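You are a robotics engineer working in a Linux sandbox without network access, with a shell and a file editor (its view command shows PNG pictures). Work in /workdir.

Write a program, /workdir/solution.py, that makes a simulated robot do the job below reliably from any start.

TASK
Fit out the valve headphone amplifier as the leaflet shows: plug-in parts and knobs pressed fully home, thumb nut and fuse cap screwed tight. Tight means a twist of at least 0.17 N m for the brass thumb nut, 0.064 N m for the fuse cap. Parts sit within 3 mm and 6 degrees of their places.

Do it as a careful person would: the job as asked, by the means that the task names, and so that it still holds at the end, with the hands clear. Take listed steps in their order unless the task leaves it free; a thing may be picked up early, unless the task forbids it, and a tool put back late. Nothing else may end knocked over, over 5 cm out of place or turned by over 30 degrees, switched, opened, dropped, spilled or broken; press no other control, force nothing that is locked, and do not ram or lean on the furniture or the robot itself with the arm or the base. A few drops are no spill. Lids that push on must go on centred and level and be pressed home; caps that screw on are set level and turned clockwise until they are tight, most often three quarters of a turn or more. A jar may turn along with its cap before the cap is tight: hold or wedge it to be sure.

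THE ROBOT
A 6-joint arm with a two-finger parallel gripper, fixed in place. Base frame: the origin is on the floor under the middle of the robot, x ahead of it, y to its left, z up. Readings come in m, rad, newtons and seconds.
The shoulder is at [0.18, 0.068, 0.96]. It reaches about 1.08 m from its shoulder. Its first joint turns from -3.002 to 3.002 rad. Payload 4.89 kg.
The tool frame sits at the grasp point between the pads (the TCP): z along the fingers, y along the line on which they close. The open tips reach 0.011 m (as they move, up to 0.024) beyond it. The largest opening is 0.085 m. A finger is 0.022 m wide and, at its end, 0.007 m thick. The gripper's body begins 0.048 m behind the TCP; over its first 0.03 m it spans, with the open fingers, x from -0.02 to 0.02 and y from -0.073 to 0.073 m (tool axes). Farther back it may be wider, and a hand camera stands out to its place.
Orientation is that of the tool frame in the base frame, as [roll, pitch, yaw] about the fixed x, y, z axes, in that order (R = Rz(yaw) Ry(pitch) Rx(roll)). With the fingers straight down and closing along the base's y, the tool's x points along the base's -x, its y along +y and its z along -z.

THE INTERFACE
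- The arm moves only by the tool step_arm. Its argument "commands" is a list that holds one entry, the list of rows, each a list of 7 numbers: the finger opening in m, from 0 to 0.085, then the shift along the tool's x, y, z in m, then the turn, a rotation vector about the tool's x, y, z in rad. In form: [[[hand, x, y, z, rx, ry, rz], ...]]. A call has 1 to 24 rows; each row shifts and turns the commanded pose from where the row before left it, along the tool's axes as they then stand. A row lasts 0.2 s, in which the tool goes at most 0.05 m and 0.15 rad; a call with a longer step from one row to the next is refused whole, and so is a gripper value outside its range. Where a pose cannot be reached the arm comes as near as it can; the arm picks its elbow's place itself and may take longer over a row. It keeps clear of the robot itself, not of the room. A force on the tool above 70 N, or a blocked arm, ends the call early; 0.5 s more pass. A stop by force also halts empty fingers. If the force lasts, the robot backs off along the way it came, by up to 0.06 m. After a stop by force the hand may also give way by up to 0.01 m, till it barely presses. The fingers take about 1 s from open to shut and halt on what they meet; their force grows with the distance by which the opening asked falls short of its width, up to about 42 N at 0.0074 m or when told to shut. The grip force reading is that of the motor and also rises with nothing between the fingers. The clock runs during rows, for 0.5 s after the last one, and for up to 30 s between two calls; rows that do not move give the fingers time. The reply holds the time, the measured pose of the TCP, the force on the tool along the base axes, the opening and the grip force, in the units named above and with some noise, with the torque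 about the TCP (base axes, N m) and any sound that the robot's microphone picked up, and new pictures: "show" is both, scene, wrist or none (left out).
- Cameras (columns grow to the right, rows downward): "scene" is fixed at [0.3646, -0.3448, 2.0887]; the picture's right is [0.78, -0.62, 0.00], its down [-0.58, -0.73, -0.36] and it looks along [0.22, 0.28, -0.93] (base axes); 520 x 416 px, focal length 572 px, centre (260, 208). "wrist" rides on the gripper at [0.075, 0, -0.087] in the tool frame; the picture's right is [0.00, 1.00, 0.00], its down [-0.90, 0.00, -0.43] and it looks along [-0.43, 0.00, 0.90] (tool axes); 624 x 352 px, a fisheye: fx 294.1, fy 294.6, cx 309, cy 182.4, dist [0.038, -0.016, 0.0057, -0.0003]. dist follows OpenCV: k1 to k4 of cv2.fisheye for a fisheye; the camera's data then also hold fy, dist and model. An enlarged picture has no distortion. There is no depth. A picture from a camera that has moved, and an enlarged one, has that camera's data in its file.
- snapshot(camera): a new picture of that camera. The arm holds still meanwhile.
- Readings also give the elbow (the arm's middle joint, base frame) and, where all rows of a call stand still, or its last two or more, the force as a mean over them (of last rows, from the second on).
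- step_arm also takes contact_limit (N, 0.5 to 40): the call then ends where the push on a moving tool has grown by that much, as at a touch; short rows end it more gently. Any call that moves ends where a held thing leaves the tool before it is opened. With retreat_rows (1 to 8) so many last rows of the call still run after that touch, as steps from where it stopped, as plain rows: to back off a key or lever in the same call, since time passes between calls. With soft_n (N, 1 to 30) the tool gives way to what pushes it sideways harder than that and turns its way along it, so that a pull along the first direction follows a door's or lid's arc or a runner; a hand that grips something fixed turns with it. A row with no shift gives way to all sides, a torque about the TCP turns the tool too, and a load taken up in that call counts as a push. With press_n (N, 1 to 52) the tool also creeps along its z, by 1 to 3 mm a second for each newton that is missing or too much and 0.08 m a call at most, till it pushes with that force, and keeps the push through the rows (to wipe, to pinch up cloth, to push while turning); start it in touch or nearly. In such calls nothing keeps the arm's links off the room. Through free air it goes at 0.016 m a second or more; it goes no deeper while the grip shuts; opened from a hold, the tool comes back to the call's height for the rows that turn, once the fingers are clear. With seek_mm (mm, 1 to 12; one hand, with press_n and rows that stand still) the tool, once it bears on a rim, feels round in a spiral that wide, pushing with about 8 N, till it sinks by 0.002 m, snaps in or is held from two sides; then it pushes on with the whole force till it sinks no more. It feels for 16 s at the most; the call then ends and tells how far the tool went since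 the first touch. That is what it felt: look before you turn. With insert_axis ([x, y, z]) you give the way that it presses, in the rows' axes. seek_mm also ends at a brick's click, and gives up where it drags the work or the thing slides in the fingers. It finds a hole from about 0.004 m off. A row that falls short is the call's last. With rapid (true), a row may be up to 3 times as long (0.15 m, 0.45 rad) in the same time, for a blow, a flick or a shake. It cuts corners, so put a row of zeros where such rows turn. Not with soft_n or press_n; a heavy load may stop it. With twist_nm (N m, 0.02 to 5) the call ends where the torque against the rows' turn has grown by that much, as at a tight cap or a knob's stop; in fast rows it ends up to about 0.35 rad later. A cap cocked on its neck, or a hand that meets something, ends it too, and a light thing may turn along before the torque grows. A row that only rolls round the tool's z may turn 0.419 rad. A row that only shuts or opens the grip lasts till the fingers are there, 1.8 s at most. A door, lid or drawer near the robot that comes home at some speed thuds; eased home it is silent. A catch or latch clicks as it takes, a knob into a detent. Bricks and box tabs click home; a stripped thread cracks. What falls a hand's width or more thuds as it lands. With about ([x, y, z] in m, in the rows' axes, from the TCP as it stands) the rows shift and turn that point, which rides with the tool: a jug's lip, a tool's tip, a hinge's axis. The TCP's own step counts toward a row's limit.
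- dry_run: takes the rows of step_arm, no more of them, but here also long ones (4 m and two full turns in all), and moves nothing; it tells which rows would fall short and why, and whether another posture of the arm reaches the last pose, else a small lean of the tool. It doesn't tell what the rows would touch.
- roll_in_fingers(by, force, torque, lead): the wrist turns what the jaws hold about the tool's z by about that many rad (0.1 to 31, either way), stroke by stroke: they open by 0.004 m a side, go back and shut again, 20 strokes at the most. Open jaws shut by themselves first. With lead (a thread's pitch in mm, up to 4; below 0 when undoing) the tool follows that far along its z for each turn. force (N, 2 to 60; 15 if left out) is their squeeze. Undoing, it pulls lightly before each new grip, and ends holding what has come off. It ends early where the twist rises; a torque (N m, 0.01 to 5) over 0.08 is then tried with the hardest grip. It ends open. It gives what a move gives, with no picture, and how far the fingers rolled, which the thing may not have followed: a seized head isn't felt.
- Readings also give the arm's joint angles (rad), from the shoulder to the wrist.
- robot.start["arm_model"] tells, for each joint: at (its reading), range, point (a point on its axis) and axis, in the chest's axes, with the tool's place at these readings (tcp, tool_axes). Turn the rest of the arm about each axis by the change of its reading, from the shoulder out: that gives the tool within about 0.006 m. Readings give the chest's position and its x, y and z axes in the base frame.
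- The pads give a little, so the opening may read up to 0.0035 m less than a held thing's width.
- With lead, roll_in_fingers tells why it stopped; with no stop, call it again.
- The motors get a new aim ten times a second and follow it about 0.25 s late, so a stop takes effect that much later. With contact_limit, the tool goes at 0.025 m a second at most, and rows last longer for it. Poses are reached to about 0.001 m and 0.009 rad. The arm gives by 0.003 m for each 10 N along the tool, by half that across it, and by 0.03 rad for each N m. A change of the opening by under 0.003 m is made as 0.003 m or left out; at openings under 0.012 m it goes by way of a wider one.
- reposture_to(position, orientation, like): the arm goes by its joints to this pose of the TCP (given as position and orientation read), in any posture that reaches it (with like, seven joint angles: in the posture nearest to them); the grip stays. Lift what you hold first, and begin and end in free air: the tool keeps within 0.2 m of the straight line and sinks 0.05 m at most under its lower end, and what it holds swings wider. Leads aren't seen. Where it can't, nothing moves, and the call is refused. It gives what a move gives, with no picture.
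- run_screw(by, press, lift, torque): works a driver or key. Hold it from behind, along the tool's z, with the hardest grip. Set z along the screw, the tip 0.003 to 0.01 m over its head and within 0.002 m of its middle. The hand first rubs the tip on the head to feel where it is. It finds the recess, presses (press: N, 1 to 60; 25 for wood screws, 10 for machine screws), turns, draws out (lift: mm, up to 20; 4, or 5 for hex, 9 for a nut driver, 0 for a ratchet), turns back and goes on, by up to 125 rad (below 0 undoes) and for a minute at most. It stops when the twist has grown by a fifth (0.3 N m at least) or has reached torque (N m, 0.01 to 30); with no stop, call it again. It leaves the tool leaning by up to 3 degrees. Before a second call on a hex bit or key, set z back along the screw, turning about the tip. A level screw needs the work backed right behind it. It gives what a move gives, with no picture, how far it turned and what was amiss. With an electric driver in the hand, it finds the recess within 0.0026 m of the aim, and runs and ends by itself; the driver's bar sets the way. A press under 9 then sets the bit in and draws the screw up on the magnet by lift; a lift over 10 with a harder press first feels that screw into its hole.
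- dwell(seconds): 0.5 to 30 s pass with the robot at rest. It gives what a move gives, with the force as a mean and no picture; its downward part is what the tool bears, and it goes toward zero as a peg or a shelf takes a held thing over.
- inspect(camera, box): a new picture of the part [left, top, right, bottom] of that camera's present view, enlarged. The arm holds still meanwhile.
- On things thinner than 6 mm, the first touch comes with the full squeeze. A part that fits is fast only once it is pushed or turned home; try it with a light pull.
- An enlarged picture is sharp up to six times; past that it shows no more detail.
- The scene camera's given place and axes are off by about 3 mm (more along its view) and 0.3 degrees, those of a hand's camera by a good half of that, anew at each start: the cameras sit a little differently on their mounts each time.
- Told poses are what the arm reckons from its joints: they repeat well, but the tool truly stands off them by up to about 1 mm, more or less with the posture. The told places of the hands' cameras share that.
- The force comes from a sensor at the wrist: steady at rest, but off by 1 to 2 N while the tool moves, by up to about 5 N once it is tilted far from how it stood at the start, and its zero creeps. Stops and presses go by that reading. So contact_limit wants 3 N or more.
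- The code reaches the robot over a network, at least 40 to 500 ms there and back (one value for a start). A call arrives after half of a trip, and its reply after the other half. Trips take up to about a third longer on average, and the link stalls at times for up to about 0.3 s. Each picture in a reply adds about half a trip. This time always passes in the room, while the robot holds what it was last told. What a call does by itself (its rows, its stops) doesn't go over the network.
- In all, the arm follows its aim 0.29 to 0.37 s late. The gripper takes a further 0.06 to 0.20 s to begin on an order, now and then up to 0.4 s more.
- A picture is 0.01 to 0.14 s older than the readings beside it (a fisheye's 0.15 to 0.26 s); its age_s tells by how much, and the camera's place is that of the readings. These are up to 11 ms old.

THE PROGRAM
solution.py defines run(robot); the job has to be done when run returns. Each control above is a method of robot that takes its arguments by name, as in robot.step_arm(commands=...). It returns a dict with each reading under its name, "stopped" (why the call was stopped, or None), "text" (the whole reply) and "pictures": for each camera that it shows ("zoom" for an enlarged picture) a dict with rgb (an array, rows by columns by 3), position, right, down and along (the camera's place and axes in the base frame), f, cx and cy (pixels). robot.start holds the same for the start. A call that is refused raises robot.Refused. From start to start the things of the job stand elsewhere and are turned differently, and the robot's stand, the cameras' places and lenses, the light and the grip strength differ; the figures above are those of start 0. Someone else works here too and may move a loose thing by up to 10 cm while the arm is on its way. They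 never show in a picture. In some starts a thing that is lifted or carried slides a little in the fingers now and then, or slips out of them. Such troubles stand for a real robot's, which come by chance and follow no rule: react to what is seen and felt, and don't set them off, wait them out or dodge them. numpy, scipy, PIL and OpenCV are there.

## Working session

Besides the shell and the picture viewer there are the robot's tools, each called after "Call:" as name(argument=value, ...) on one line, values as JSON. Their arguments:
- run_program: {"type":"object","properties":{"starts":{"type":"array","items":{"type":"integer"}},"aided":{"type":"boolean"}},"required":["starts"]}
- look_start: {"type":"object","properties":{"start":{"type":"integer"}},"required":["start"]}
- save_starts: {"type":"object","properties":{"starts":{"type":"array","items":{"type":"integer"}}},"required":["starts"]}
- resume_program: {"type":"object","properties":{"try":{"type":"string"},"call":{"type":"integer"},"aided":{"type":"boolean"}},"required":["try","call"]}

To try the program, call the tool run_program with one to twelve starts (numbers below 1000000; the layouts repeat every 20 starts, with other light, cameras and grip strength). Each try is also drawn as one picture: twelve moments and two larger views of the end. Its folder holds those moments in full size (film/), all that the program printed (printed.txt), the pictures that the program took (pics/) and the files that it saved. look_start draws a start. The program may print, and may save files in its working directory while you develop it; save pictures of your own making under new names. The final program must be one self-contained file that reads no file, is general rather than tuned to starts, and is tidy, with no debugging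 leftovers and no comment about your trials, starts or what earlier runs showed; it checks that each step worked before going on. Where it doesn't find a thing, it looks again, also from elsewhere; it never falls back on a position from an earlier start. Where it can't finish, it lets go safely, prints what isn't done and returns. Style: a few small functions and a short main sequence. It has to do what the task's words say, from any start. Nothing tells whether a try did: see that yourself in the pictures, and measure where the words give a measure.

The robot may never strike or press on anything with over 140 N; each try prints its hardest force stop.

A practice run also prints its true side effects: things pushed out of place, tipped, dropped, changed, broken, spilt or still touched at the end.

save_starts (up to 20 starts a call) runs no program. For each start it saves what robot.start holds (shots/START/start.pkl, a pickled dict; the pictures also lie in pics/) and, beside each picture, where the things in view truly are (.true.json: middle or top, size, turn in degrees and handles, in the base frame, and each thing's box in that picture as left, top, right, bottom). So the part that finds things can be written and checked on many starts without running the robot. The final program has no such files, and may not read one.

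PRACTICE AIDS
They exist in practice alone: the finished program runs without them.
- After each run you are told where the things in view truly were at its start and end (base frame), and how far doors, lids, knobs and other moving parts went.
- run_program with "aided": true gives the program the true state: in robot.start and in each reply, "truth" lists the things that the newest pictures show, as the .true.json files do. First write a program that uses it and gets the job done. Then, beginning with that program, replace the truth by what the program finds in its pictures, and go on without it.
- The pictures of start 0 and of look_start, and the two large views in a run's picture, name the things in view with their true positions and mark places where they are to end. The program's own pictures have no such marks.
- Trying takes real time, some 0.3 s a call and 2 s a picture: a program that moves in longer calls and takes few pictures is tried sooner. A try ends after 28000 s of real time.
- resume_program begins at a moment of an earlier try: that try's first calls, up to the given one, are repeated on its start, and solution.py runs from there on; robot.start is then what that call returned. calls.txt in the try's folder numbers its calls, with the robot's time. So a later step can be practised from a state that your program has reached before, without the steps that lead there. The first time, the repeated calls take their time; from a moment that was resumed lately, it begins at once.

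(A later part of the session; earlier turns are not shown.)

```bash
cd /workdir; cat src/a_geometry.py src/b_vision.py
```

```text
"""Fits out the valve headphone amplifier. Lengths are in mm, angles in rad.

Every thing is described once, as a few boxes, cans and balls. That description serves to find
it in the hand camera's pictures, to measure its pose and to keep the hand clear of it.
"""
from collections import namedtuple
from functools import cached_property
from itertools import product
from typing import NamedTuple

import cv2
import numpy as np
from numpy.linalg import inv, norm
from scipy.optimize import least_squares
from scipy.spatial.transform import Rotation

UP = np.array([0.0, 0.0, 1.0])
TABLE = 740.0


class Trouble(Exception):
    """A step did not work."""


# ---------------------------------------------------------------- geometry

def frame(place=(0, 0, 0), turn=(0, 0, 0)):
    pose = np.eye(4)
    pose[:3, :3] = Rotation.from_rotvec(turn).as_matrix()
    pose[:3, 3] = place
    return pose


def put(pose, points):
    return np.asarray(points) @ pose[:3, :3].T + pose[:3, 3]


def turn_of(pose):
    return Rotation.from_matrix(pose[:3, :3]).as_rotvec()


def raised(pose, height):
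    return frame(height * UP) @ pose


def spins(degrees):
    return np.array([frame(turn=angle * UP) for angle in np.radians(degrees)])


def dot(a, b):
    return (a * b) @ np.ones(3)


def unit(v):
    return v / (norm(v, axis=-1, keepdims=True) + 1e-12)


def heading(v):
    return np.arctan2(v[1], v[0])


def pointing_down(yaw, tilt=0.0):
    """Tool orientation that faces along yaw; a positive tilt swings the fingers forward."""
    return frame(turn=yaw * UP) @ frame(turn=(0, np.pi - tilt, 0))


Solid = namedtuple("Solid", "centre half curved colour")


def box(x_half, y_half, low, high, colour=None, x=0, y=0):
    return Solid((x, y, (low + high) / 2), (x_half, y_half, (high - low) / 2), (0, 0, 0), colour)


def can(radius, low, high, colour=None, x=0, y=0):
    return box(radius, radius, low, high, colour, x, y)._replace(curved=(1, 1, 0))


def disc(radius, z, colour):
    return can(radius, z - 0.1, z + 0.1, colour)


def ball(radius, z, colour=None):
    return Solid((0, 0, z), (radius,) * 3, (1, 1, 1), colour)


def strokes(solid, eye):
    """A solid's edges and outlines, as seen from eye, as polylines about its centre."""
    (hx, hy, hz), eye = solid.half, eye - solid.centre
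    angles = np.linspace(0, 2 * np.pi, int(np.clip(4 * hx, 16, 48)) + 1)
    circle = np.c_[np.cos(angles), np.sin(angles), 0 * angles]
    if solid.curved[2]:
        across = unit(np.cross(eye, (0.6, 0.8, 0)))
        plane = np.array([across, np.cross(unit(eye), across), UP])
        near = hx / norm(eye)
        return [hx * (near * unit(eye) + np.sqrt(1 - min(near, 1) ** 2) * circle @ plane)]

    def line(a, b):
        return np.linspace(a, b, int(np.clip(norm(a - b) / 2, 2, 30)) + 1)

    if solid.curved[0]:
        rims = [hx * circle]
        grazing = heading(eye) + np.arccos(hx / max(hx, norm(eye[:2]))) * np.array([-1, 1])
        posts = hx * np.c_[np.cos(grazing), np.sin(grazing), [0, 0]]
    else:
        posts = np.array([[hx, hy, 0], [-hx, hy, 0], [-hx, -hy, 0], [hx, -hy, 0]])
        rims = [line(posts[k - 1], posts[k]) for k in range(4)]
    if hz < 0.5:
        return rims
    return ([rim + z * UP for rim in rims for z in (hz, -hz)]
            + [line(post - hz * UP, post + hz * UP) for post in posts])


class Body:
    """Solids that share a pose."""

    def __init__(self, solids, pose, kind=None):
        self.solids, self.pose, self.kind = solids, pose, kind
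        self.centre, self.half, self.curved = (np.array([s[k] for s in solids], float) for k in range(3))

    def at(self, pose):
        return Body(self.solids, pose, self.kind)

    @property
    def place(self):
        return self.pose[:3, 3]

    @property
    def middle(self):
        return put(self.pose, self.centre[0])

    @property
    def top(self):
        """The height of the body over its own origin."""
        return (self.centre + self.half)[:, 2].max()

    @property
    def bottom(self):
        return (self.centre - self.half)[:, 2].min()

    @property
    def upright(self):
        return self.pose[2, 2] > 0.9

    @property
    def lying(self):
        return abs(self.pose[2, 2]) < 0.9

    @property
    def round(self):
        return bool(self.curved[0, 0])

    def turned(self, degrees):
        """Copies turned about the vertical through the middle."""
        return [self.at(pose) for pose in frame(self.middle) @ spins(degrees) @ frame(-self.middle) @ self.pose]

    def distance(self, points):
        """How far each point is from each solid, 0 inside it."""
        offset = np.abs(put(inv(self.pose), points)[:, None] - self.centre)
        flat = np.maximum(offset - self.half, 0) * (1 - self.curved)
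        radial = np.maximum(np.sqrt(dot(offset, offset * self.curved)) - self.half[:, 0], 0)
        return np.sqrt(dot(flat, flat) + radial ** 2)

    def hits(self, eye, points, shrink=0.0):
        """For each ray from eye to a point, and each solid: the share of the way at which it enters."""
        half = np.maximum(self.half - shrink, 1e-3)
        start = (put(inv(self.pose), eye) - self.centre) / half
        way = ((points - eye) @ self.pose[:3, :3])[:, None] / half + 1e-12
        near, far = (-np.sign(way) - start) / way, (np.sign(way) - start) / way
        a, b = dot(way, way * self.curved) + 1e-12, dot(way, start * self.curved)
        root = b * b - a * (dot(start, start * self.curved) - 1)
        enter = np.maximum(near.max(2), (-b - np.sqrt(np.abs(root))) / a)
        leave = np.minimum(far.min(2), (-b + np.sqrt(np.abs(root))) / a)
        return np.where((root > 0) & (enter < leave) & (enter > 0), enter, np.inf)

    @property
    def opaque(self):
        return Body([s for s in self.solids if s.colour], self.pose)

    def outline(self, eye, others):
        """Points on the edges that can be seen from eye, and the edges' directions there."""
        own, own_eye = self.opaque, put(inv(self.pose), eye)
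        lines = [line + s.centre for s in own.solids for line in strokes(s, own_eye)]
        points = put(self.pose, np.vstack([(line[1:] + line[:-1]) / 2 for line in lines]))
        ways = unit(np.vstack([np.diff(line, axis=0) for line in lines])) @ self.pose[:3, :3].T
        seen = in_sight(eye, points, [own, *others])
        return points[seen], ways[seen]

    def patches(self, eye, others):
        """For each colour, points of the surface that show it to eye."""
        own = self.opaque
        z = np.linspace(-0.95, 0.95, 30)
        pattern = 0.87 * unit(np.c_[np.cos(37 * z), np.sin(37 * z), z / np.sqrt(1 - z * z)])
        aims = put(self.pose, (own.centre[:, None] + own.half[:, None] * pattern).reshape(-1, 3))
        shares = own.hits(eye, aims)
        points = eye + np.minimum(shares.min(1), 1)[:, None] * (aims - eye)
        colours = np.array([s.colour for s in own.solids])[shares.argmin(1)]
        seen = in_sight(eye, points, others)
        return {colour: thinned(points[seen & (colours == colour)], 24) for colour in set(colours[seen])}

    def cloud(self, spacing):
        """Points that fill the body."""
        points = []
        for centre, half, curved in zip(self.centre, self.half, self.curved):
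            grid = np.array(list(product(*(np.linspace(-1, 1, int(2 * h / spacing) + 2) for h in half))))
            grid /= 1 + curved * (np.maximum(norm(grid * curved, axis=1, keepdims=True), 1) - 1)
            points.append(centre + half * grid)
        return put(self.pose, np.vstack(points))


def near(bodies, point, radius):
    return [body for body in bodies if body.distance(point[None]).min() < radius]


def in_sight(eye, points, bodies, shrink=0.15):
    seen = np.ones(len(points), bool)
    for body in bodies:
        seen &= body.hits(eye, points, shrink).min(1) > 1
    return seen


def thinned(items, most):
    return items[::len(items) // most + 1]


# ---------------------------------------------------------------- pictures

# hue in degrees and its tolerance; ranges of saturation and of brightness against the picture's median
COLOURS = {
    "any": (0, 999, 0.0, 1.0, 0.0, 9.0),
    "vivid": (0, 999, 0.6, 1.0, 0.25, 9.0),
    "leaf": (125, 40, 0.3, 1.0, 0.1, 9.0),
    "black": (0, 999, 0.0, 1.0, 0.0, 0.7),
    "white": (0, 999, 0.0, 0.3, 0.8, 9.0),
    "steel": (0, 999, 0.0, 0.45, 0.2, 9.0),
    "cream": (42, 40, 0.05, 0.4, 0.9, 9.0),
    "green": (130, 55, 0.08, 0.4, 0.15, 0.9),
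    "blue": (228, 18, 0.35, 1.0, 0.2, 9.0),
    "red": (2, 10, 0.5, 1.0, 0.2, 9.0),
    "copper": (23, 6, 0.45, 1.0, 0.2, 9.0),
    "brown": (24, 14, 0.3, 1.0, 0.1, 1.2),
    "wood": (32, 9, 0.4, 0.8, 0.3, 9.0),
    "brass": (42, 10, 0.5, 1.0, 0.2, 9.0),
}
UNSEEN = 0.2
LEVEL = (20, 20, 0, 0, 0, 0.3)


def packed(maps):
    """Maps of values from 0 to 1 as bytes, with a border that stands for all that lies outside the picture."""
    return np.array([np.uint8(255 * np.pad(layer, 1, constant_values=UNSEEN)) for layer in maps])


class View:
    """An enlarged picture of the hand camera."""

    def __init__(self, picture, tool, mount, opening):
        self.tool, self.mount, self.hand = tool, mount, gripper(opening, tool)
        self.f, self.middle = float(picture["f"]), np.array([picture["cx"], picture["cy"]]) - 0.5
        self.rgb = cv2.GaussianBlur(picture["rgb"].astype(np.float32), (0, 0), 1.0)
        self.size = np.array(self.rgb.shape[1::-1])

    @property
    def eye(self):
        return (self.tool @ self.mount)[:3, 3]

    def pixels(self, points):
        seen = put(inv(self.tool @ self.mount), points)
        return self.middle + self.f * seen[..., :2] / np.maximum(seen[..., 2:], 1)

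    def normals(self, points, ways):
        return unit(self.pixels(points + 0.1 * ways) - self.pixels(points)) @ [[0, -1], [1, 0]]

    def directions(self, points, ways):
        return np.round(heading(self.normals(points, ways).T) * 8 / np.pi).astype(int) % 8

    def shows(self, points, border=0):
        return (np.abs(self.pixels(points) - self.size / 2) < self.size / 2 - border).all(-1)

    @cached_property
    def edges(self):
        """For eight directions, how clearly an edge across that direction passes by each pixel."""
        tone = np.log(self.rgb + 25)
        dx, dy = (cv2.Sobel(tone, -1, *order, scale=1 / 8) for order in ((1, 0), (0, 1)))
        xx, xy, yy = (dx * dx).sum(2), (dx * dy).sum(2), (dy * dy).sum(2)
        normal, clear = np.arctan2(2 * xy, xx - yy) / 2, (xx + yy) / (xx + yy + 0.025 ** 2)
        return packed(cv2.dilate(clear * np.cos(normal - k * np.pi / 8) ** 8, np.ones((3, 3))) for k in range(8))

    @cached_property
    def colours(self):
        """For each colour, how well each pixel agrees with it."""
        hue, saturation, value = cv2.split(cv2.cvtColor(self.rgb, cv2.COLOR_RGB2HSV))
        value = np.log((value + 1) / np.median(value))

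        def likeness(centre, slack, pale, rich, dark, bright):
            return np.exp(-(np.maximum(np.abs((hue - centre + 180) % 360 - 180) / slack - 1, 0) * 2) ** 2
                          - ((saturation - np.clip(saturation, pale, rich)) / 0.1) ** 2
                          - ((value - np.clip(value, np.log(dark + 0.01), np.log(bright))) / 0.25) ** 2)

        return {name: packed([likeness(*ranges)]) for name, ranges in COLOURS.items()}

    def sample(self, maps, layers, points, shifts=np.zeros((1, 3))):
        """For each shift of the points, the mean of the maps at their pixels."""
        camera = inv(self.tool @ self.mount)
        seen = np.float32(put(camera, points).T)[:, None] + np.float32(camera[:3, :3] @ shifts.T)[..., None]
        scale = self.f / np.maximum(seen[2], 1)
        column, row = (np.clip(seen[k] * scale + float(self.middle[k] + 1.5), 0, int(self.size[k] + 1)).astype(int)
                       for k in range(2))
        return maps[layers, row, column].mean(-1) / 255

    def support(self, body, others=()):
        """The share of the body's outline in view that has an edge in the picture, and that outline's length."""
        points, ways = body.outline(self.eye, [self.hand, *others])
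        points, ways = points[self.shows(points, 2)], ways[self.shows(points, 2)]
        if len(points) < 9:
            return 0.0, 0
        return self.sample(self.edges, self.directions(points, ways), points)[0], len(points)

    def agreement(self, body, others=()):
        return self.support(body, others)[0]

    def search(self, body, reach=3, others=()):
        """Slides the body level, by up to reach, to where it looks most like the picture: score and body."""
        if reach > 4:
            score, body = self.slide(body, reach, [], near(others, body.place, reach + 30))
            if not score:
                return score, body
        return self.slide(body, min(reach, 4), [self.hand, *others], [])

    def slide(self, body, reach, hiding, blocking):
        points, ways = (thinned(v, 250) for v in body.outline(self.eye, hiding))
        patches = body.patches(self.eye, hiding)
        step = 3 * norm(body.place - self.eye) / self.f
        ticks = step * np.arange(-int(reach / step), int(reach / step) + 1)
        shifts = np.stack(np.meshgrid(ticks, ticks, [0]), -1).reshape(-1, 3)
        shifts = shifts[norm(shifts, axis=1) <= reach]
        for other in blocking:
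            shifts = shifts[other.distance(body.middle + shifts).min(1) > 0.7 * body.half[0].min()]
        if not (len(points) and len(shifts) and patches):
            return 0.0, body
        colour = np.prod([self.sample(self.colours[name], 0, spots, shifts) ** (1 / len(patches))
                          for name, spots in patches.items()], axis=0)
        likely = np.argsort(-colour)[:600]
        scores = colour[likely] * self.sample(self.edges, self.directions(points, ways), points, shifts[likely])
        score = np.average([scores.max(), UNSEEN], weights=[len(points), 12])
        return score, body.at(frame(shifts[likely[scores.argmax()]]) @ body.pose)

    def marks(self, body, span, others):
        """Outline points with the edge found within span of each: point, pixel and pixel normal per mm."""
        scale = self.f / norm(body.place - self.eye)
        steps = np.arange(-int(2 * span * scale) - 6, int(2 * span * scale) + 7) / 2
        points, ways = body.outline(self.eye, [self.hand, *others])
        inside = self.shows(points, steps[-1] + 1)
        points, normals = points[inside], self.normals(points[inside], ways[inside])
        if not len(points):
            return points, normals, normals
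        grid = (self.pixels(points)[:, None] + steps[:, None] * normals[:, None]).astype(np.float32)
        profile = cv2.remap(self.rgb, grid[..., 0], grid[..., 1], cv2.INTER_LINEAR)
        slope, steps = norm(profile[:, 2:] - profile[:, :-2], axis=2), steps[1:-1]
        peak = (slope * np.exp(-(steps / steps[-1]) ** 2))[:, 1:-1].argmax(1) + 1
        for _ in range(3):
            before, top, after = (slope[np.arange(len(peak)), peak + k] for k in (-1, 0, 1))
            peak = np.clip(peak + (after > top) - (before > top), 1, len(steps) - 2)
        found = (top >= np.maximum(before, after)) & (top > 3)
        offset = steps[peak] + (before - after) / np.minimum(before - 2 * top + after, -1e-6) / 4
        return points[found], (self.pixels(points) + offset[:, None] * normals)[found], normals[found] / scale


def best_match(views, guesses, reach, others=()):
    """The score and the body that the pictures bear out best, within reach of one of the guesses."""
    matches = [view.search(guess, reach, others) for view, guess in product(views, guesses)
               if view.shows(guess.middle, -reach * view.f / norm(guess.place - view.eye))]
    return max(matches, key=lambda match: match[0], default=(0.0, None))


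def fit(views, body, leeway=LEVEL, basis=None, others=(), spans=(3, 1.5, 0.7), mount_leeway=(0,) * 6):
    """Moves the body, and the camera on its mount, till the outline lies on the pictures' edges.

    A leeway tells how far each of the three shifts and turns is expected to go, along the axes of basis.
    """
    basis = frame(body.place) if basis is None else basis
    spread, mount = np.r_[leeway, mount_leeway].astype(float), views[0].mount
    free = np.flatnonzero(spread)

    def moved(x):
        change = np.zeros(12)
        change[free] = x * spread[free]
        for view in views:
            view.mount = mount @ frame(change[6:9], change[9:])
        return basis @ frame(change[:3], change[3:6]) @ inv(basis) @ body.pose

    def misfit(x, pose, marks):
        step = moved(x) @ inv(pose)
        gaps = [((view.pixels(put(step, points)) - pixels) * normals).sum(1)
                for view, (points, pixels, normals) in zip(views, marks)]
        return np.concatenate([*gaps, 0.1 * x])

    x = np.zeros(len(free))
    for span in spans:
        pose = moved(x)
        marks = [view.marks(body.at(pose), span, others) for view in views]
        x = least_squares(misfit, x, args=(pose, marks), loss="cauchy", f_scale=span / 3, max_nfev=15).x
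    return body.at(moved(x))
```

```bash
cd /workdir; cat src/c_arm.py src/d_things.py
```

```text
# ---------------------------------------------------------------- the arm

SHOULDER = np.array([60.0, 0.0, 960.0])
CAMERA = frame((75, 0, -87), (0, -0.4449, 0)) @ frame(turn=np.pi / 2 * UP)
WIDE_OPEN = 85.0
LAST_JOINT = 2.95


def finger_reach(opening):
    """How far the finger tips stand beyond the tool's origin."""
    return np.interp(opening, [12, 30, 42, 56, 70, 85], [24.3, 23.6, 22.5, 20.2, 16.5, 11])


def gripper(opening, pose=np.eye(4)):
    tip, gap = finger_reach(opening), opening / 2
    solids = [box(20, 26, -100, -48), box(20, 42, -100, -75), can(38, -150, -100),
              box(12, 17, -130, -83, x=-42), box(16, 16, -115, -89, x=80), box(20, 12, -115, -100, x=50)]
    for side in (-1, 1):
        solids += [box(11, 3.5, tip - 37.5, tip, y=side * (gap + 3.5)),
                   box(7, 3.5, tip - 45, tip - 6.5, y=side * (gap + 10)),
                   box(14, 16, tip - 60, tip - 38, y=side * (gap + 16)),
                   box(19, 18 + gap / 8, -92, tip - 60, y=side * (44 + gap / 8))]
    return Body(solids, pose)


def wrist_axes(place, axis):
    """The middle of the wrist and the axes of its first two joints, for a tool along axis."""
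    middle = place - 242 * axis
    out = middle - SHOULDER
    pan = heading(out) - np.arcsin(134 / max(134, norm(out[:2])))
    side = np.array([-np.sin(pan), np.cos(pan), 0])
    return middle, side, unit(np.cross(axis, side))


def posture(tool):
    """The reach that is left over, the last joint's angle and the wrist joints' places."""
    x, axis = tool[:3, 0], tool[:3, 2]
    middle, side, link = wrist_axes(tool[:3, 3], axis)
    second = middle - 100 * link
    roll = np.arctan2(np.cross(x, link) @ axis, -x @ link)
    return 817 - norm(second - 134 * side - SHOULDER), roll, np.array([middle, second, second - 127 * side])


def path(start, end, step):
    """Tool poses along a straight line, turning so that the last joint stays within its range."""
    rolls = posture(start)[1], posture(end)[1]

    def between(share):
        mixed = start + share * (end - start)
        place, axis = mixed[:3, 3], unit(mixed[:3, 2])
        x = -put(frame(turn=axis * np.interp(share, (0, 1), rolls)), wrist_axes(place, axis)[2])
        return np.vstack([np.c_[x, np.cross(axis, x), axis, place], (0, 0, 0, 1)])

    count = int(norm(end[:3, 3] - start[:3, 3]) / step) + 1
    while True:
        poses = [between(k / count) for k in range(count + 1)]
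        if all(norm(turn_of(inv(a) @ b)) < 0.14 for a, b in zip(poses, poses[1:])):
            return poses
        count += 1 + count // 5


class Arm:
    def __init__(self, robot):
        self.robot, self.hand, self.mount = robot, WIDE_OPEN, CAMERA
        self.aim, self.heard = None, ""
        self.read(robot.start)

    def read(self, reply):
        """Takes in a reply. The commanded pose lies within a motor step of the measured one."""
        self.reply, self.opening = reply, 1000 * reply["grip_width"]
        self.heard, self.twist = self.heard + str(reply.get("heard", "")), reply["moment"][2]
        turn = Rotation.from_euler("xyz", reply["orientation"]).as_rotvec()
        self.tool = frame(1000 * np.array(reply["position"]), turn)
        lead = np.eye(4) if self.aim is None else inv(self.tool) @ self.aim
        self.aim = self.tool @ frame(np.clip(lead[:3, 3], -0.6, 0.6), np.clip(turn_of(lead), -0.005, 0.005))

    @property
    def place(self):
        return self.tool[:3, 3]

    def send(self, poses, **options):
        """Runs through the poses, the first being the present one. False if it was stopped."""
        steps = [inv(a) @ b for a, b in zip(poses, poses[1:])]
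        rows = [[self.hand / 1000, *(s[:3, 3] / 1000).tolist(), *turn_of(s).tolist()] for s in steps]
        for k in range(0, len(rows), 24):
            self.aim = poses[min(k + 24, len(rows))]
            self.read(self.robot.step_arm(commands=[rows[k:k + 24]], **options))
            if self.reply["stopped"]:
                return False
        return True

    def grip(self, opening):
        self.hand = min(opening, WIDE_OPEN)
        self.send([self.aim] * 4)

    def press(self, force, rows, change=np.eye(4), **options):
        """Pushes straight down, making the change of pose meanwhile."""
        down = (-self.aim[2, :3]).tolist()
        self.send([self.aim] + [change @ self.aim] * rows, press_n=force, insert_axis=down, **options)

    def move(self, *goals, step=45, **options):
        poses = [self.aim]
        for goal in goals:
            poses += path(poses[-1], goal, step)[1:] + [goal]
        return self.send(poses, **options)

    def picture(self, point, half):
        """An enlarged picture of what lies within half of the point."""
        seen = put(inv(self.tool @ self.mount), point)
        middle = (309, 182) + 296 * np.arctan2(norm(seen[:2]), seen[2]) * unit(seen[:2])
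        size = max(296 * np.arctan2(half, norm(seen)), 45)
        middle = np.clip(middle, (20, 20), (604, 332))
        corners = np.clip(np.r_[middle - size, middle + size], 0, (624, 352) * 2)
        reply = self.robot.inspect(camera="wrist", box=corners.round().astype(int).tolist())
        return View(reply["pictures"]["zoom"], self.tool, self.mount, self.opening)

    def rise(self):
        self.move(raised(self.aim, max(0, TABLE + 240 - self.place[2])))

    def view(self, point, half, distance, swing=0.0, slant=-0.17):
        """Takes the camera above the point, as upright as the reach allows, for a picture."""
        for tilt in np.arange(0, 0.8, 0.1):
            tool = pointing_down(heading(point) + swing, tilt * np.cos(swing))
            tool[:3, 3] = point - put(tool @ CAMERA, (0, slant * distance, distance))
            if posture(tool)[0] > 15:
                break
        self.move(tool)
        return self.picture(point, half)


# ---------------------------------------------------------------- the things

DECK, RACK_TOP, RACK_SIDES = 50.0, 34.0, (215, -215)


def both(solid):
    """A solid and its mirror image across the middle of the chassis."""
    return [solid, solid._replace(centre=np.multiply(solid.centre, (-1, 1, 1)))]


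def pins(radius, length, spots):
    return [can(radius, -length, 0, "any", x, y) for x, y in spots]


def square(half):
    return list(product((-half, half), repeat=2))


CASE = [box(128, 90, 0, DECK, "cream"), *both(box(5.7, 89.5, 0, DECK, "brown", 133.7))]
CHASSIS = [*CASE, *both(can(17.9, DECK, 64.6, "cream", 100, 55)), *both(can(13.4, DECK, 64.6, "cream", 108, -8)),
           *both(can(13.4, DECK, 64.6, "black", 52, -2)), *both(can(2.9, 53, 66.3, "steel", 62, -62)),
           can(6.8, DECK, 71.8, "black", 0, -14), can(8.6, DECK, 83, "steel", 0, -64),
           box(24.6, 24.6, DECK, 80, "black", 0, 50), box(15.8, 20.5, 80, 93, "brass", 0, 50),
           can(2.8, 93, 113.2, "steel", 0, 50)]
RACK = [box(113, 22, 0, RACK_TOP, "wood")]
RACKS = [box(113, 22, 0, RACK_TOP, "wood", y=side) for side in RACK_SIDES]
SHEET = [box(160, 205, -0.1, 0.1, "white", 160)]
STAND = [box(170, 220, -300, 10, None, 160)]
# the table, and the neighbours' places on either side
SURROUNDINGS = [box(600, 900, -50, 0), box(500, 200, 0, 190, y=-580), box(500, 200, 0, 190, y=595)]
ANY_WAY = 24


class Kind(NamedTuple):
    name: str
    solids: list
    places: list                        # where it belongs on the chassis
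    grip: float                         # its width between the fingers
    depth: float                        # how far the finger tips go below its top
    entry: float                        # how far above its place it first meets the chassis
    sunk: float                         # below this height it has found the way in
    snap: int = 0                       # the push, in N, that the grip gives it if it has to snap home
    thread: tuple = None                # pitch and torque, if it screws on
    slot: tuple = None                  # where it stands in its rack, if it comes in one
    turns: int = ANY_WAY                # how many ways round it fits
    faces: range = range(0, 360, 15)    # the directions, in degrees, from which it can be gripped

    @property
    def keyed(self):
        return self.snap and self.turns < ANY_WAY


LEAFLET = [
    Kind("transformer cover", [box(28, 28, 0, 52.5, "green"), disc(3.5, 52.5, "black"), box(26, 26, -0.1, 0.1, "any")],
         [(0, 50, DECK)], grip=56, depth=25, entry=45, sunk=4, turns=4, faces=range(0, 360, 90)),
    Kind("thumb nut", [can(12.2, 5, 14, "brass"), can(7, 0, 5, "brass"), disc(3.5, 14, "brass"), disc(3.5, 0, "any")],
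         [(0, 50, 103)], grip=25, depth=11, entry=11, sunk=8.5, thread=(1.0, 0.22)),
    Kind("fuse", [can(2.9, 0, 32, "steel")],
         [(0, -14, 51)], grip=6.3, depth=8, entry=21, sunk=5, slot=(-92, 0, 22)),
    Kind("fuse cap", [can(11, 0, 23.7, "red"), disc(7.5, 0, "any")],
         [(0, -14, 64)], grip=22, depth=14, entry=19, sunk=7, thread=(2.0, 0.1)),
    Kind("capacitor", [can(12.4, 0, 45.4, "blue"), disc(9.5, 46.5, "white"), *pins(1.2, 12, [(-6, 0), (6, 0)])],
         [(-52, -2, 65), (52, -2, 65)], grip=25, depth=22, entry=12, sunk=8.5, snap=30,
         slot=(-35, 0, RACK_TOP), turns=2),
    Kind("small valve",
         [can(11.4, 0, 14.5, "black"), can(10.4, 14.5, 46), ball(10.4, 46.3, "steel"), *pins(1, 11, square(4.2))],
         [(-108, -8, 65), (108, -8, 65)], grip=21, depth=26, entry=11, sunk=7.2, snap=30,
         slot=(23, 0, RACK_TOP), turns=4, faces=range(15, 360, 30)),
    Kind("valve screen", [can(15.4, 0, 75.8, "copper"), disc(7, 75.8, "black"), disc(14, 0, "any")],
         [(-108, -8, DECK), (108, -8, DECK)], grip=31.4, depth=22, entry=72, sunk=5),
    Kind("large valve",
         [can(16.3, 0, 25, "brown"), can(15.5, 25, 80), ball(15.5, 80, "steel"), *pins(1.4, 13, square(5.8))],
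         [(-100, 55, 65), (100, 55, 65)], grip=31, depth=34, entry=13, sunk=8.5, snap=30,
         slot=(83, 0, RACK_TOP), turns=4, faces=range(15, 360, 30)),
    Kind("knob", [can(12.8, 0, 18.2, "black"), disc(9, 18.2, "white"), disc(3.2, 0, "any")],
         [(-62, -62, 54), (62, -62, 54)], grip=26, depth=14, entry=13, sunk=6, snap=12),
    Kind("jack adapter",
         [can(5.9, 0, 22.3, "vivid"), disc(5.9, 22.3, "any"), disc(1.7, 22.4, "any"), can(3.2, -30, 0, "vivid")],
         [(0, -64, 82)], grip=12, depth=16, entry=31, sunk=20, snap=39, slot=(-92, 0, RACK_TOP)),
]


def upside_down(part):
    return frame(part.top * UP, (np.pi, 0, 0))


def on_its_side(part):
    return frame(part.half[0, 0] * UP, (0, np.pi / 2, 0)) @ frame(-part.centre[0])


def ways_to_rest(part, spot, step):
    """The part in each pose in which it could rest on the spot, turned in steps of so many degrees."""
    turns = [0] if part.round else range(0, 90, step)
    return [*part.at(raised(spot, -part.bottom)).turned(turns), *part.at(spot @ upside_down(part)).turned(turns),
            *part.at(spot @ on_its_side(part)).turned(range(0, 360, step))]
```

```bash
cd /workdir; cat src/e_bench.py src/f_plan.py
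```

```text
# ---------------------------------------------------------------- the bench

LIKELY = 0.38
SURVEY = [(-110, 240), (120, 240), (120, 0), (120, -240), (-110, -240), (-110, 0)]
TILES = list(product(range(-200, 201, 100), range(-300, 301, 100), [0]))


def find_furniture(arm):
    """The chassis and the pair of racks beside it, looked for where the scene camera points."""
    scene = arm.robot.start["pictures"]["scene"]
    eye, ray = 1000 * np.array(scene["position"]), np.array(scene["along"])
    middle = eye + ray * (TABLE - eye[2]) / ray[2]
    for ahead, swing in ((40, 0), (-60, 0.6), (120, -0.6)):
        spot = frame(middle, heading(middle) * UP) @ frame((ahead, 0, 0))
        view = arm.view(spot[:3, 3], 480, 600, swing)
        score, chassis = best_match([view], Body(CHASSIS, spot).turned(range(0, 360, 5)), 260)
        beside = [frame(chassis.place, heading(chassis.place) * UP) @ frame((0, y, 0)) for y in RACK_SIDES]
        racks = [best_match([view], Body(RACK, pose).turned(range(-40, 41, 4)), 130, [chassis]) for pose in beside]
        if min(score, racks[0][0], racks[1][0]) > LIKELY:
            left, right = (rack.place for _, rack in racks)
            pair = Body(RACKS, frame((left + right) / 2, (heading(left - right) - np.pi / 2) * UP))
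            return view, *(fit([view], body, spans=(10, 5, 3)) for body in (chassis, pair))
    raise Trouble("the chassis and its racks are not to be seen")


def clutter(view, known):
    """Posts that stand for the strongly coloured things which the known bodies do not account for."""
    ticks = np.arange(-200, 200, 8)
    spots = np.array(list(product(ticks + view.eye[0], ticks + view.eye[1], [TABLE + 30])))
    spots = spots[view.shows(spots, 3)]
    colourful = np.maximum(view.colours["vivid"], view.colours["leaf"])
    spots = spots[view.sample(colourful, 0, np.zeros((1, 3)), spots) > 0.8]
    ground = view.eye + (spots - view.eye) * (view.eye[2] - TABLE) / (view.eye[2] - TABLE - 30)
    spots = spots[in_sight(view.eye, ground, [view.hand, *known], shrink=-8)]
    return [Body([can(5, -30, 30)], frame(spot)) for spot in spots]


def evidence(views, body, others):
    """Grows with each piece of the outline that the pictures show, and falls with each that they do not."""
    return sum((share - 0.45) * length for share, length in (view.support(body, others) for view in views))


class Bench:
    """What stands where. The racks' frame lies between them, with x away from the robot."""

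    def __init__(self, arm):
        self.arm, self.fitted, self.loose = arm, [], []
        overview, self.chassis, self.racks = find_furniture(arm)
        sheet = overview.search(Body(SHEET, self.racks.pose @ frame((150, 0, 5), (0, -np.pi / 3, 0))), 110)[1]
        self.surroundings = [Body(STAND, sheet.pose), Body(SURROUNDINGS, self.racks.pose)]
        self.take_stock(self.look_round(mount_leeway=(2, 2, 3, 0.004, 0.004, 0.004)), self.as_supplied)

    def things(self, but=None):
        return [body for body in (self.chassis, self.racks, *self.fitted, *self.loose) if body is not but]

    def obstacles(self, but=None):
        return self.things(but) + self.surroundings + self.clutter

    def homes(self, kind):
        """The places for this kind of part that are still empty."""
        taken = sum(part.kind is kind for part in self.fitted)
        return [self.chassis.pose @ frame(place) for place in kind.places[taken:]]

    def slots(self, kind):
        return [self.racks.pose @ frame((0, y, 0)) @ frame(kind.slot, np.pi / 2 * UP) for y in RACK_SIDES if kind.slot]

    def missing(self, kind):
        return len(self.homes(kind)) > sum(part.kind is kind for part in self.loose)

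    def move_chassis(self, pose):
        change = pose @ inv(self.chassis.pose)
        for body in (self.chassis, *self.fitted):
            body.pose = change @ body.pose
        return change

    def look_round(self, swing=0.0, **calibration):
        """Pictures of the whole bench. They also tell the furniture's poses and, if asked, how the camera sits."""
        arm, spans = self.arm, (6, 3, 1.5, 1, 0.7)
        views = [arm.view(put(self.racks.pose, (x, y, 0)), 170, 380, swing) for x, y in SURVEY]
        close = [arm.view(self.chassis.place + 55 * UP, 165, 245, side) for side in (-1.5, 1.5)]
        self.move_chassis(best_match(close, Body(CASE, self.chassis.pose).turned(range(-30, 31, 3)), 110)[1].pose)
        self.move_chassis(fit(views + close, self.chassis, others=self.fitted, spans=spans, **calibration).pose)
        self.racks = fit(views, self.racks, others=[self.chassis], spans=spans)
        arm.mount = views[0].mount
        LOG.note("furniture", chassis=self.chassis.pose, racks=self.racks.pose, mount=arm.mount)  # DEV
        return views

    def take_stock(self, views, expected):
        """Finds the parts that are not fitted yet, the big ones first: where they are expected, else anywhere."""
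        kinds = [kind for kind in sorted(LEAFLET, key=lambda kind: -kind.grip) for _ in kind.places]
        self.loose = []
        for kind in filter(self.missing, kinds):
            score, part = best_match(views, *expected(kind), self.things())
            LOG.note("found", name=kind.name, score=score, pose=part and part.pose)  # DEV
            self.loose += [part] if score > 0.45 else []
        for kind in filter(self.missing, kinds):
            self.loose += filter(None, [self.hunt(kind, views)])
        known = self.things() + self.surroundings[:1]
        self.clutter = [post for view in views for post in clutter(view, known)
                        if self.surroundings[1].distance(post.place[None]).min() > 0]

    def as_supplied(self, kind):
        """The poses to try for a part that stands in its rack or on the table, and how far round them to look."""
        part = Body(kind.solids, np.eye(4), kind)
        if kind.slot:
            return [part.at(slot) for slot in self.slots(kind)], 5
        turns = [0] if part.round else range(0, 90, 10)
        return [guess for tile in TILES for guess in part.at(self.racks.pose @ frame(tile)).turned(turns)], 72

    def leads(self, kind, views):
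        """Where a part may be, in any pose: each lead's score, the part there and the level on which it rests."""
        part, others = Body(kind.solids, np.eye(4), kind), self.things()
        spots = [self.racks.pose @ frame(spot) for spot in TILES + list(product((-80, 0, 80), RACK_SIDES, [RACK_TOP]))]
        spots += [self.chassis.pose @ frame(spot) for spot in product((-90, 0, 90), (-45, 45), [DECK])]
        for spot in spots:
            yield *best_match(views, ways_to_rest(part, spot, 30), 72, others + self.surroundings), spot[2, 3]
        for seat in self.homes(kind) + self.slots(kind):
            if not near([body for body in others if body.kind is kind], part.at(seat).middle, 1):
                heights = np.linspace(0, kind.entry, kind.entry // 4 + 1)
                yield *best_match(views, [part.at(raised(seat, height)) for height in heights], 4, others), None

    def hunt(self, kind, views):
        """Examines the likeliest leads to a part. None if it is at none of them."""
        tried, finds = [], [(0.35, None)]
        for score, guess, level in sorted(self.leads(kind, views), key=lambda lead: -lead[0]):
            if score > UNSEEN and len(tried) < 6 and not near(tried, guess.middle, 5) and finds[-1][0] < 0.55:
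                tried.append(guess)
                finds.append(self.examine(guess, level))
        return max(finds, key=lambda find: find[0])[1]

    def examine(self, guess, level):
        """Measures a part from three sides: score and part. With a level, it may rest on that in any way."""
        views = [self.arm.view(guess.middle, guess.top / 2 + 45, 360, swing, 0.1) for swing in (-1.5, 0, 1.5)]
        others = near(self.things(), guess.middle, 150)
        if level:
            ways = ways_to_rest(guess, frame((*guess.middle[:2], level)), 15)
            matches = sorted((best_match(views, [way], 15) for way in ways), key=lambda match: -match[0])
            fits = [fit(views, way, (20, 20, 3, 0.05, 0.05, 0.3), frame(way.middle), others) for _, way in matches[:8]]
            rolls = spins(range(0, 360 // guess.kind.turns, 3) if guess.kind.keyed else [0])
            part = max((body.at(body.pose @ roll) for body in fits for roll in rolls),
                       key=lambda body: evidence(views, body, others))
        else:
            part = fit(views, guess, (20, 20, 3, 0, 0, 0), others=others)
        score = np.mean([view.search(part, 0.1, others)[0] for view in views])
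        LOG.note("examined", name=guess.kind.name, score=score, pose=part.pose, guess=guess.pose, level=level, mount=self.arm.mount)  # DEV
        return score, part


# ---------------------------------------------------------------- planning

PITCHES = np.radians([0, 7, 14, 21, 30, 38, 45, 52, 60, 75, 90])
MOST_TILT = 1.15
SLACK = 12
COLLISION = 1000

# grasp: the tool's pose in the part's frame; target: the pose that the part is to have
Move = namedtuple("Move", "cost part grasp target")


def grasps(part):
    """Tool poses in the part's frame, with the pads round one of its ends and clear of what it lies on."""
    kind = part.kind
    for pitch, end in product(np.r_[PITCHES, -PITCHES[1:]], (np.eye(4), upside_down(part))):
        along = part.top - kind.depth + 4 * np.cos(pitch) + 11 * abs(np.sin(pitch))
        aside = 0 if part.upright else max(0, 4 * abs(np.sin(pitch)) + 11 * np.cos(pitch) + 2 - part.half[0, 0])
        grasp = (frame((-np.sign(pitch) * aside, 0, along)) @ pointing_down(0, pitch)
                 @ frame((4 - finger_reach(kind.grip)) * UP))
        if part.lying:
            yield from end @ frame(turn=heading((part.pose @ end)[2]) * UP) @ spins((0, 180)) @ grasp
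        else:
            yield from end @ spins(kind.faces) @ grasp


def gaps(tool, points, bodies):
    """How near the points that ride with the tool, or the wrist, come to each solid."""
    points, wrist = put(tool, points), posture(tool)[2]
    return np.concatenate([np.minimum(body.distance(points).min(0), body.distance(wrist).min(0) - 65) for body in bodies])


def lean(tools, most):
    """The cost of each tool pose's tilt. The fingers have to close level."""
    tilt = np.arccos(np.clip(-tools[..., 2, 2], -1, 1))
    return np.where((tilt < most) & (np.abs(tools[..., 2, 1]) < 0.2), 75 * tilt ** 2, np.inf)


def awkwardness(tool, hand, bodies):
    """How ill a tool pose suits the arm and how near the hand, given as points, comes to the bodies."""
    spare, roll, _ = posture(raised(tool, 50))
    if spare < 0 or abs(roll) > LAST_JOINT - 0.1:
        return np.inf
    room = gaps(tool, hand, bodies)
    return COLLISION * (room <= 0).sum() + 100 * np.exp(-room.clip(0) / 3).sum() + 30 * np.exp(-spare / 20) + 0.3 * roll ** 2


def plan(bench, part, target, turns=ANY_WAY, most_tilt=MOST_TILT):
    """The grasp that best suits both the part's present pose and its target, in one of so many turns."""
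    hand, costs = gripper(part.kind.grip + SLACK).cloud(10), {}
    here, there = (near(bench.obstacles(but=part), pose[:3, 3], 260) for pose in (part.pose, target))

    def cost(tool, bodies):
        key = (tool.round(2) + 0).tobytes()
        if key not in costs:
            costs[key] = awkwardness(tool, hand, bodies)
        return costs[key]

    holds, targets = np.array(list(grasps(part))), target @ spins(range(0, 360, 360 // turns))
    leans = lean(part.pose @ holds, MOST_TILT) + lean(targets[:, None] @ holds, most_tilt)
    best = Move(np.inf, part, None, None)
    for turn, hold in zip(*np.unravel_index(leans.argsort(None), leans.shape)):
        if leans[turn, hold] >= best.cost:
            break
        total = leans[turn, hold] + cost(part.pose @ holds[hold], here) + cost(targets[turn] @ holds[hold], there)
        if total < best.cost:
            best = Move(total, part, holds[hold], targets[turn])
    return best


def free_spots(bench, part):
    """The three roomiest spots on the near side of the table, each facing the robot."""
    spots = put(bench.racks.pose, list(product((-185, -160), range(-280, 281, 40), [0])))
    room = np.min([body.distance(spots + 60 * UP).min(1) for body in bench.things(but=part) + bench.clutter], axis=0)
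    return [frame(spot, heading(-spot) * UP) for spot in spots[np.argsort(-room)[:3]]]


def next_move(bench, kind):
    """The move that fits a part of this kind and True; else one that puts it down handier and False."""
    parts = [part for part in bench.loose if part.kind is kind]
    if not parts:
        raise Trouble("it is not to be seen")
    home = bench.homes(kind)[0]
    best = min((plan(bench, part, home, kind.turns, 0.03 if kind.thread else MOST_TILT) for part in parts), key=lambda m: m.cost)
    if best.cost < COLLISION:
        return best, True
    for rest in [on_its_side(parts[0])] if kind.slot else [np.eye(4), on_its_side(parts[0])]:
        aside = min((plan(bench, part, spot @ rest) for part in parts for spot in free_spots(bench, part)), key=lambda m: m.cost)
        if aside.cost < COLLISION:
            return aside, False
    raise Trouble("it is not to be reached")
```

```bash
cd /workdir; cat src/g_work.py; cat dev/logger.py
```

```text
# ---------------------------------------------------------------- handling

ATTEMPTS = 8


def travel(bench, goal, load=None):
    """Takes the tool up, across and down to the goal, just high enough to clear everything."""
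    arm, bodies = bench.arm, bench.obstacles()
    points = gripper(max(arm.hand, arm.opening)).cloud(10)
    points = np.vstack([points, load.cloud(8)]) if load else points
    for height in np.arange(TABLE + 110, TABLE + 300, 15):
        start, end = (raised(pose, max(0, height - pose[2, 3])) for pose in (arm.aim, goal))
        if all(gaps(pose, points, near(bodies, pose[:3, 3], 300)).min() > 14 for pose in path(start, end, 20)):
            break
    LOG.note("travel", height=height)  # DEV
    if not arm.move(start, end, goal, step=25 if load else 45):
        raise Trouble(arm.reply["stopped"])


def holding(arm, kind):
    return arm.hand == 0 and abs(arm.opening - kind.grip) < 2.5


def check_hold(arm, kind):
    if not holding(arm, kind):
        raise Trouble("it is not in the fingers")


def let_go(arm, kind):
    arm.grip(kind.grip + SLACK)
    arm.move(raised(arm.aim, kind.depth + 35), step=20)


def close_up(arm, part):
    return arm.picture(put(part.pose, part.top / 2 * UP), part.top / 2 + 35)


def pick(bench, part, grasp):
    """Measures the part from close by, grips and lifts it. Gives the part as held, in the tool's frame."""
    arm, kind = bench.arm, part.kind
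    arm.hand = kind.grip + SLACK
    travel(bench, raised(part.pose @ grasp, kind.depth + 35))
    bench.loose.remove(part)
    view, others = close_up(arm, part), bench.things()
    seen = view.search(part, 4, others)[1]
    seen = fit([view], seen, (20, 20, 0, 0, 0, 0.3 * (part.lying or not part.round)), frame(seen.middle), others)
    LOG.note("pick", name=kind.name, score=view.agreement(seen, others), was=part.pose, seen=seen.pose, mount=arm.mount)  # DEV
    if view.agreement(seen, others) < 0.55:
        raise Trouble("it is not where it was")
    part.pose = seen.pose
    LOG.note("fitted", pose=part.pose)  # DEV
    arm.move(raised(part.pose @ grasp, kind.depth + 8))
    if not arm.move(part.pose @ grasp, contact_limit=6):
        raise Trouble("the fingers met something")
    arm.grip(0)
    check_hold(arm, kind)
    held = part.at(inv(arm.tool) @ part.pose)
    held.pose[1, 3] -= held.middle[1]
    if not arm.move(raised(arm.aim, kind.entry + 15 if kind.slot else 20), step=10, contact_limit=15):
        raise Trouble(arm.reply["stopped"])
    return held


def in_hand(arm, held):
    """Looks how far the part has slid between the fingers, straight down or along them."""
    check_hold(arm, held.kind)
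    part, tries = held.at(arm.tool @ held.pose), []
    view = arm.picture(put(part.pose, (part.top / 2 - 5) * UP), part.top / 2 + 30)
    for basis in (pointing_down(heading(arm.tool[:3, 1]) - np.pi / 2), arm.tool):
        for slide in range(-9, held.kind.depth, 3):
            way = basis[:3, 2]
            seen = fit([view], part.at(frame(slide * way) @ part.pose), (0, 1, 5, 0, 0, 0), basis, spans=(2, 1, 0.6))
            tries.append((view.agreement(seen), way * (way @ (seen.place - part.place))))
    score, slid = max(tries, key=lambda entry: entry[0] - 0.01 * norm(entry[1]))
    LOG.note("hand", name=held.kind.name, score=view.agreement(part), after=score, held=held.pose, seen=inv(arm.tool) @ frame(slid) @ part.pose)  # DEV
    if score < 0.55:
        raise Trouble("it sits askew in the fingers")
    return held.at(inv(arm.tool) @ frame(slid) @ part.pose)


def set_down(bench, held, target):
    """Lowers the held part till it rests, and lets go of it."""
    arm, tool = bench.arm, target @ inv(held.pose)
    travel(bench, raised(tool, held.kind.entry + 15 if held.kind.slot else 20), held)
    arm.move(raised(tool, -9), step=2.5, contact_limit=4)
    arm.press(1, 3)
    let_go(arm, held.kind)
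    arm.rise()


def recheck_chassis(bench, point, load):
    """Measures the chassis again from close by. Gives the change of its pose."""
    view, others = bench.arm.picture(point, 100), [load, *bench.things(but=bench.chassis)]
    seen = fit([view], bench.chassis, (3, 3, 0, 0, 0, 0.01), frame(point), others)
    LOG.note("chassis", score=view.agreement(seen, others), was=bench.chassis.pose, seen=seen.pose, point=point)  # DEV
    if view.agreement(seen, others) < 0.5:
        raise Trouble("the chassis is not where it was")
    return bench.move_chassis(seen.pose)


def standing_proud(arm, held, target):
    return (arm.tool @ held.pose - target)[2, 3]


def twiddle(bench, held, target, step, idle):
    """Turns the pressed part bit by bit, the way that its socket twists it. True once its pins are at their holes."""
    arm, hand = bench.arm, gripper(held.kind.grip + SLACK).cloud(10)
    for _ in range(32):
        LOG.note("twiddle", gap=standing_proud(arm, held, target), twist=arm.twist - idle, step=step)  # DEV
        if (arm.twist - idle) * np.sign(step) < -0.05:
            step *= -0.6
        if standing_proud(arm, held, target) < held.kind.sunk or abs(step) < 0.007:
            return True
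        change = target @ frame(turn=step * UP) @ inv(target)
        if awkwardness(change @ arm.aim, hand, bench.things()) > COLLISION:
            break
        arm.press(12, 4, change)
    return False


def push_in(bench, held, target, way_round, **feeling):
    """Lowers the held part and pushes it into its place. False if it does not find the way in."""
    arm, kind, home = bench.arm, held.kind, target @ inv(held.pose)
    arm.move(*[raised(home, kind.entry + 4)] * 3)
    arm.heard, idle = "", arm.twist
    arm.move(raised(home, -2), step=2.5, contact_limit=4)
    LOG.note("touch", gap=standing_proud(arm, held, target))  # DEV
    if kind.snap or standing_proud(arm, held, target) > kind.sunk:
        arm.press(12 if kind.snap else 8, 10, **feeling)
        LOG.note("touch", gap=standing_proud(arm, held, target) + 100 * len(feeling))  # DEV
    check_hold(arm, kind)
    if standing_proud(arm, held, target) < kind.sunk or kind.keyed and twiddle(bench, held, target, way_round, idle):
        for force in range(21, kind.snap + 1, 9):
            arm.press(force, 6)
    found = "snap" in arm.heard or standing_proud(arm, held, target) < (4 if kind.snap else kind.sunk)
    arm.press(2, 5)
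    LOG.note("seat", name=kind.name, off=arm.place - home[:3, 3], heard=arm.heard)  # DEV
    return found


def seat(bench, held, target):
    """Gets the held part into its place, measuring both anew for each try. Gives the part as seated."""
    arm = bench.arm
    for feeling, way_round in product(({}, {"seek_mm": 4}), (0.026, -0.026)):
        arm.move(raised(target @ inv(held.pose), held.kind.entry + 20))
        held = in_hand(arm, held)
        target = recheck_chassis(bench, target[:3, 3], held.at(arm.tool @ held.pose)) @ target
        if push_in(bench, held, target, way_round, **feeling):
            return held.at(target)
        arm.move(raised(arm.aim, held.kind.entry + 20 - standing_proud(arm, held, target)), step=8)
    raise Trouble("it does not go in")


def thumb(arm, part):
    """Presses on the part's top with the shut finger tips."""
    top = arm.aim.copy()
    tips = put(top, [(x, 0, finger_reach(0)) for x in (0, -11, 11)])
    lowest = tips[:, 2].min()
    top[:3, 3] += put(part.pose, part.top * UP) - (*tips[tips[:, 2] < lowest + 6].mean(0)[:2], lowest)
    arm.grip(0)
    arm.move(raised(top, part.kind.entry + 3))
    if arm.move(raised(top, -6), step=2.5, contact_limit=4):
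        raise Trouble("it is not in its place")
    arm.press(36, 15)
    proud = arm.place[2] - top[2, 3]
    arm.press(2, 5)
    LOG.note("thumb", off=arm.place - top[:3, 3], heard=arm.heard)  # DEV
    arm.move(raised(top, 35), step=20)
    arm.grip(part.kind.grip + SLACK)
    if proud > 1.5 and "snap" not in arm.heard:
        raise Trouble("it does not go home")


def tighten(arm, kind):
    pitch, torque = kind.thread
    for _ in range(4):
        arm.read(arm.robot.roll_in_fingers(by=31, force=30, torque=torque, lead=pitch))
        if "torque asked for" in (arm.reply["stopped"] or ""):
            return
    raise Trouble("it does not tighten")


def confirm(bench, part):
    """Looks whether the part sits in its place."""
    view, others = close_up(bench.arm, part), bench.things()
    seen = fit([view], part, (1, 0, 5, 0, 0, 0), frame(part.place, heading(bench.arm.tool[:3, 1]) * UP), others)
    LOG.note("done", name=part.kind.name, score=view.agreement(part, others), after=view.agreement(seen, others), pose=part.pose, dz=seen.place[2] - part.place[2])  # DEV
    if view.agreement(seen, others) < 0.55:
        raise Trouble("it does not sit in its place")
    bench.fitted.append(part)


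def install(bench, held, target):
    arm, kind = bench.arm, held.kind
    travel(bench, raised(target @ inv(held.pose), kind.entry + 20), held)
    part = seat(bench, held, target)
    if kind.thread:
        tighten(arm, kind)
    let_go(arm, kind)
    if kind.snap and "snap" not in arm.heard:
        thumb(arm, part)
    confirm(bench, part)


def advance(bench, kind):
    """Fits a part of this kind, or puts it down so that it can be fitted next time."""
    move, final = next_move(bench, kind)
    LOG.note("plan", name=kind.name, cost=move.cost, grasp=move.grasp, target=move.target, final=final)  # DEV
    held = pick(bench, move.part, move.grasp)
    try:
        (install if final else set_down)(bench, held, move.target)
    except Trouble:
        if holding(bench.arm, kind):
            set_down(bench, held, move.part.pose)
            bench.loose.append(move.part)
        raise
    if not final:
        bench.loose.append(bench.examine(held.at(move.target), TABLE)[1])


def recover(bench, kind, swing):
    """Takes the open hand up and looks at everything afresh."""
    arm, standing = bench.arm, [part for part in bench.loose if part.upright]
    arm.grip(kind.grip + SLACK)
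    arm.rise()
    arm.hand = WIDE_OPEN
    bench.take_stock(bench.look_round(swing), lambda sought: ([part for part in standing if part.kind is sought], 5))


def fit_all(bench, kind):
    for attempt in range(ATTEMPTS):
        try:
            advance(bench, kind)
        except Trouble as trouble:
            print(f"{kind.name}: {trouble}")
            LOG.note("trouble", name=kind.name, what=str(trouble))  # DEV
            recover(bench, kind, (0, 0.6, -0.6)[attempt % 3])
        if not bench.homes(kind):
            return
    raise Trouble(f"the {kind.name} cannot be fitted")


def run(robot):
    arm, to_do = Arm(robot), list(LEAFLET)
    try:
        bench = Bench(arm)
        while to_do:
            fit_all(bench, to_do[0])
            to_do.pop(0)
    except Trouble as trouble:
        print(f"Stopped, as {trouble}. Not done: {', '.join(kind.name for kind in to_do)}.")
    arm.rise()


# ---- development only
import pickle as _pickle
np.set_printoptions(precision=2, suppress=True, linewidth=200)
class _Logged:
    def __init__(s, robot):
        s._r = robot; s.start = robot.start; s.Refused = robot.Refused; s.log = [('start', {}, s._slim(robot.start))]
    def _slim(s, r):
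        r = dict(r); r['pictures'] = {k: {a: b for a, b in p.items() if a != 'rgb'} for k, p in (r.get('pictures') or {}).items()}
        return r
    def __getattr__(s, name):
        f = getattr(s._r, name)
        def call(**kw):
            r = f(**kw); s.log.append((name, kw, s._slim(r))); return r
        return call
    def note(s, tag, **kw): s.log.append(('note', tag, kw))
_run = run
def run(robot):
    global LOG
    LOG = _Logged(robot)
    try: _run(LOG)
    finally: _pickle.dump(LOG.log, open('log.pkl', 'wb'))
```

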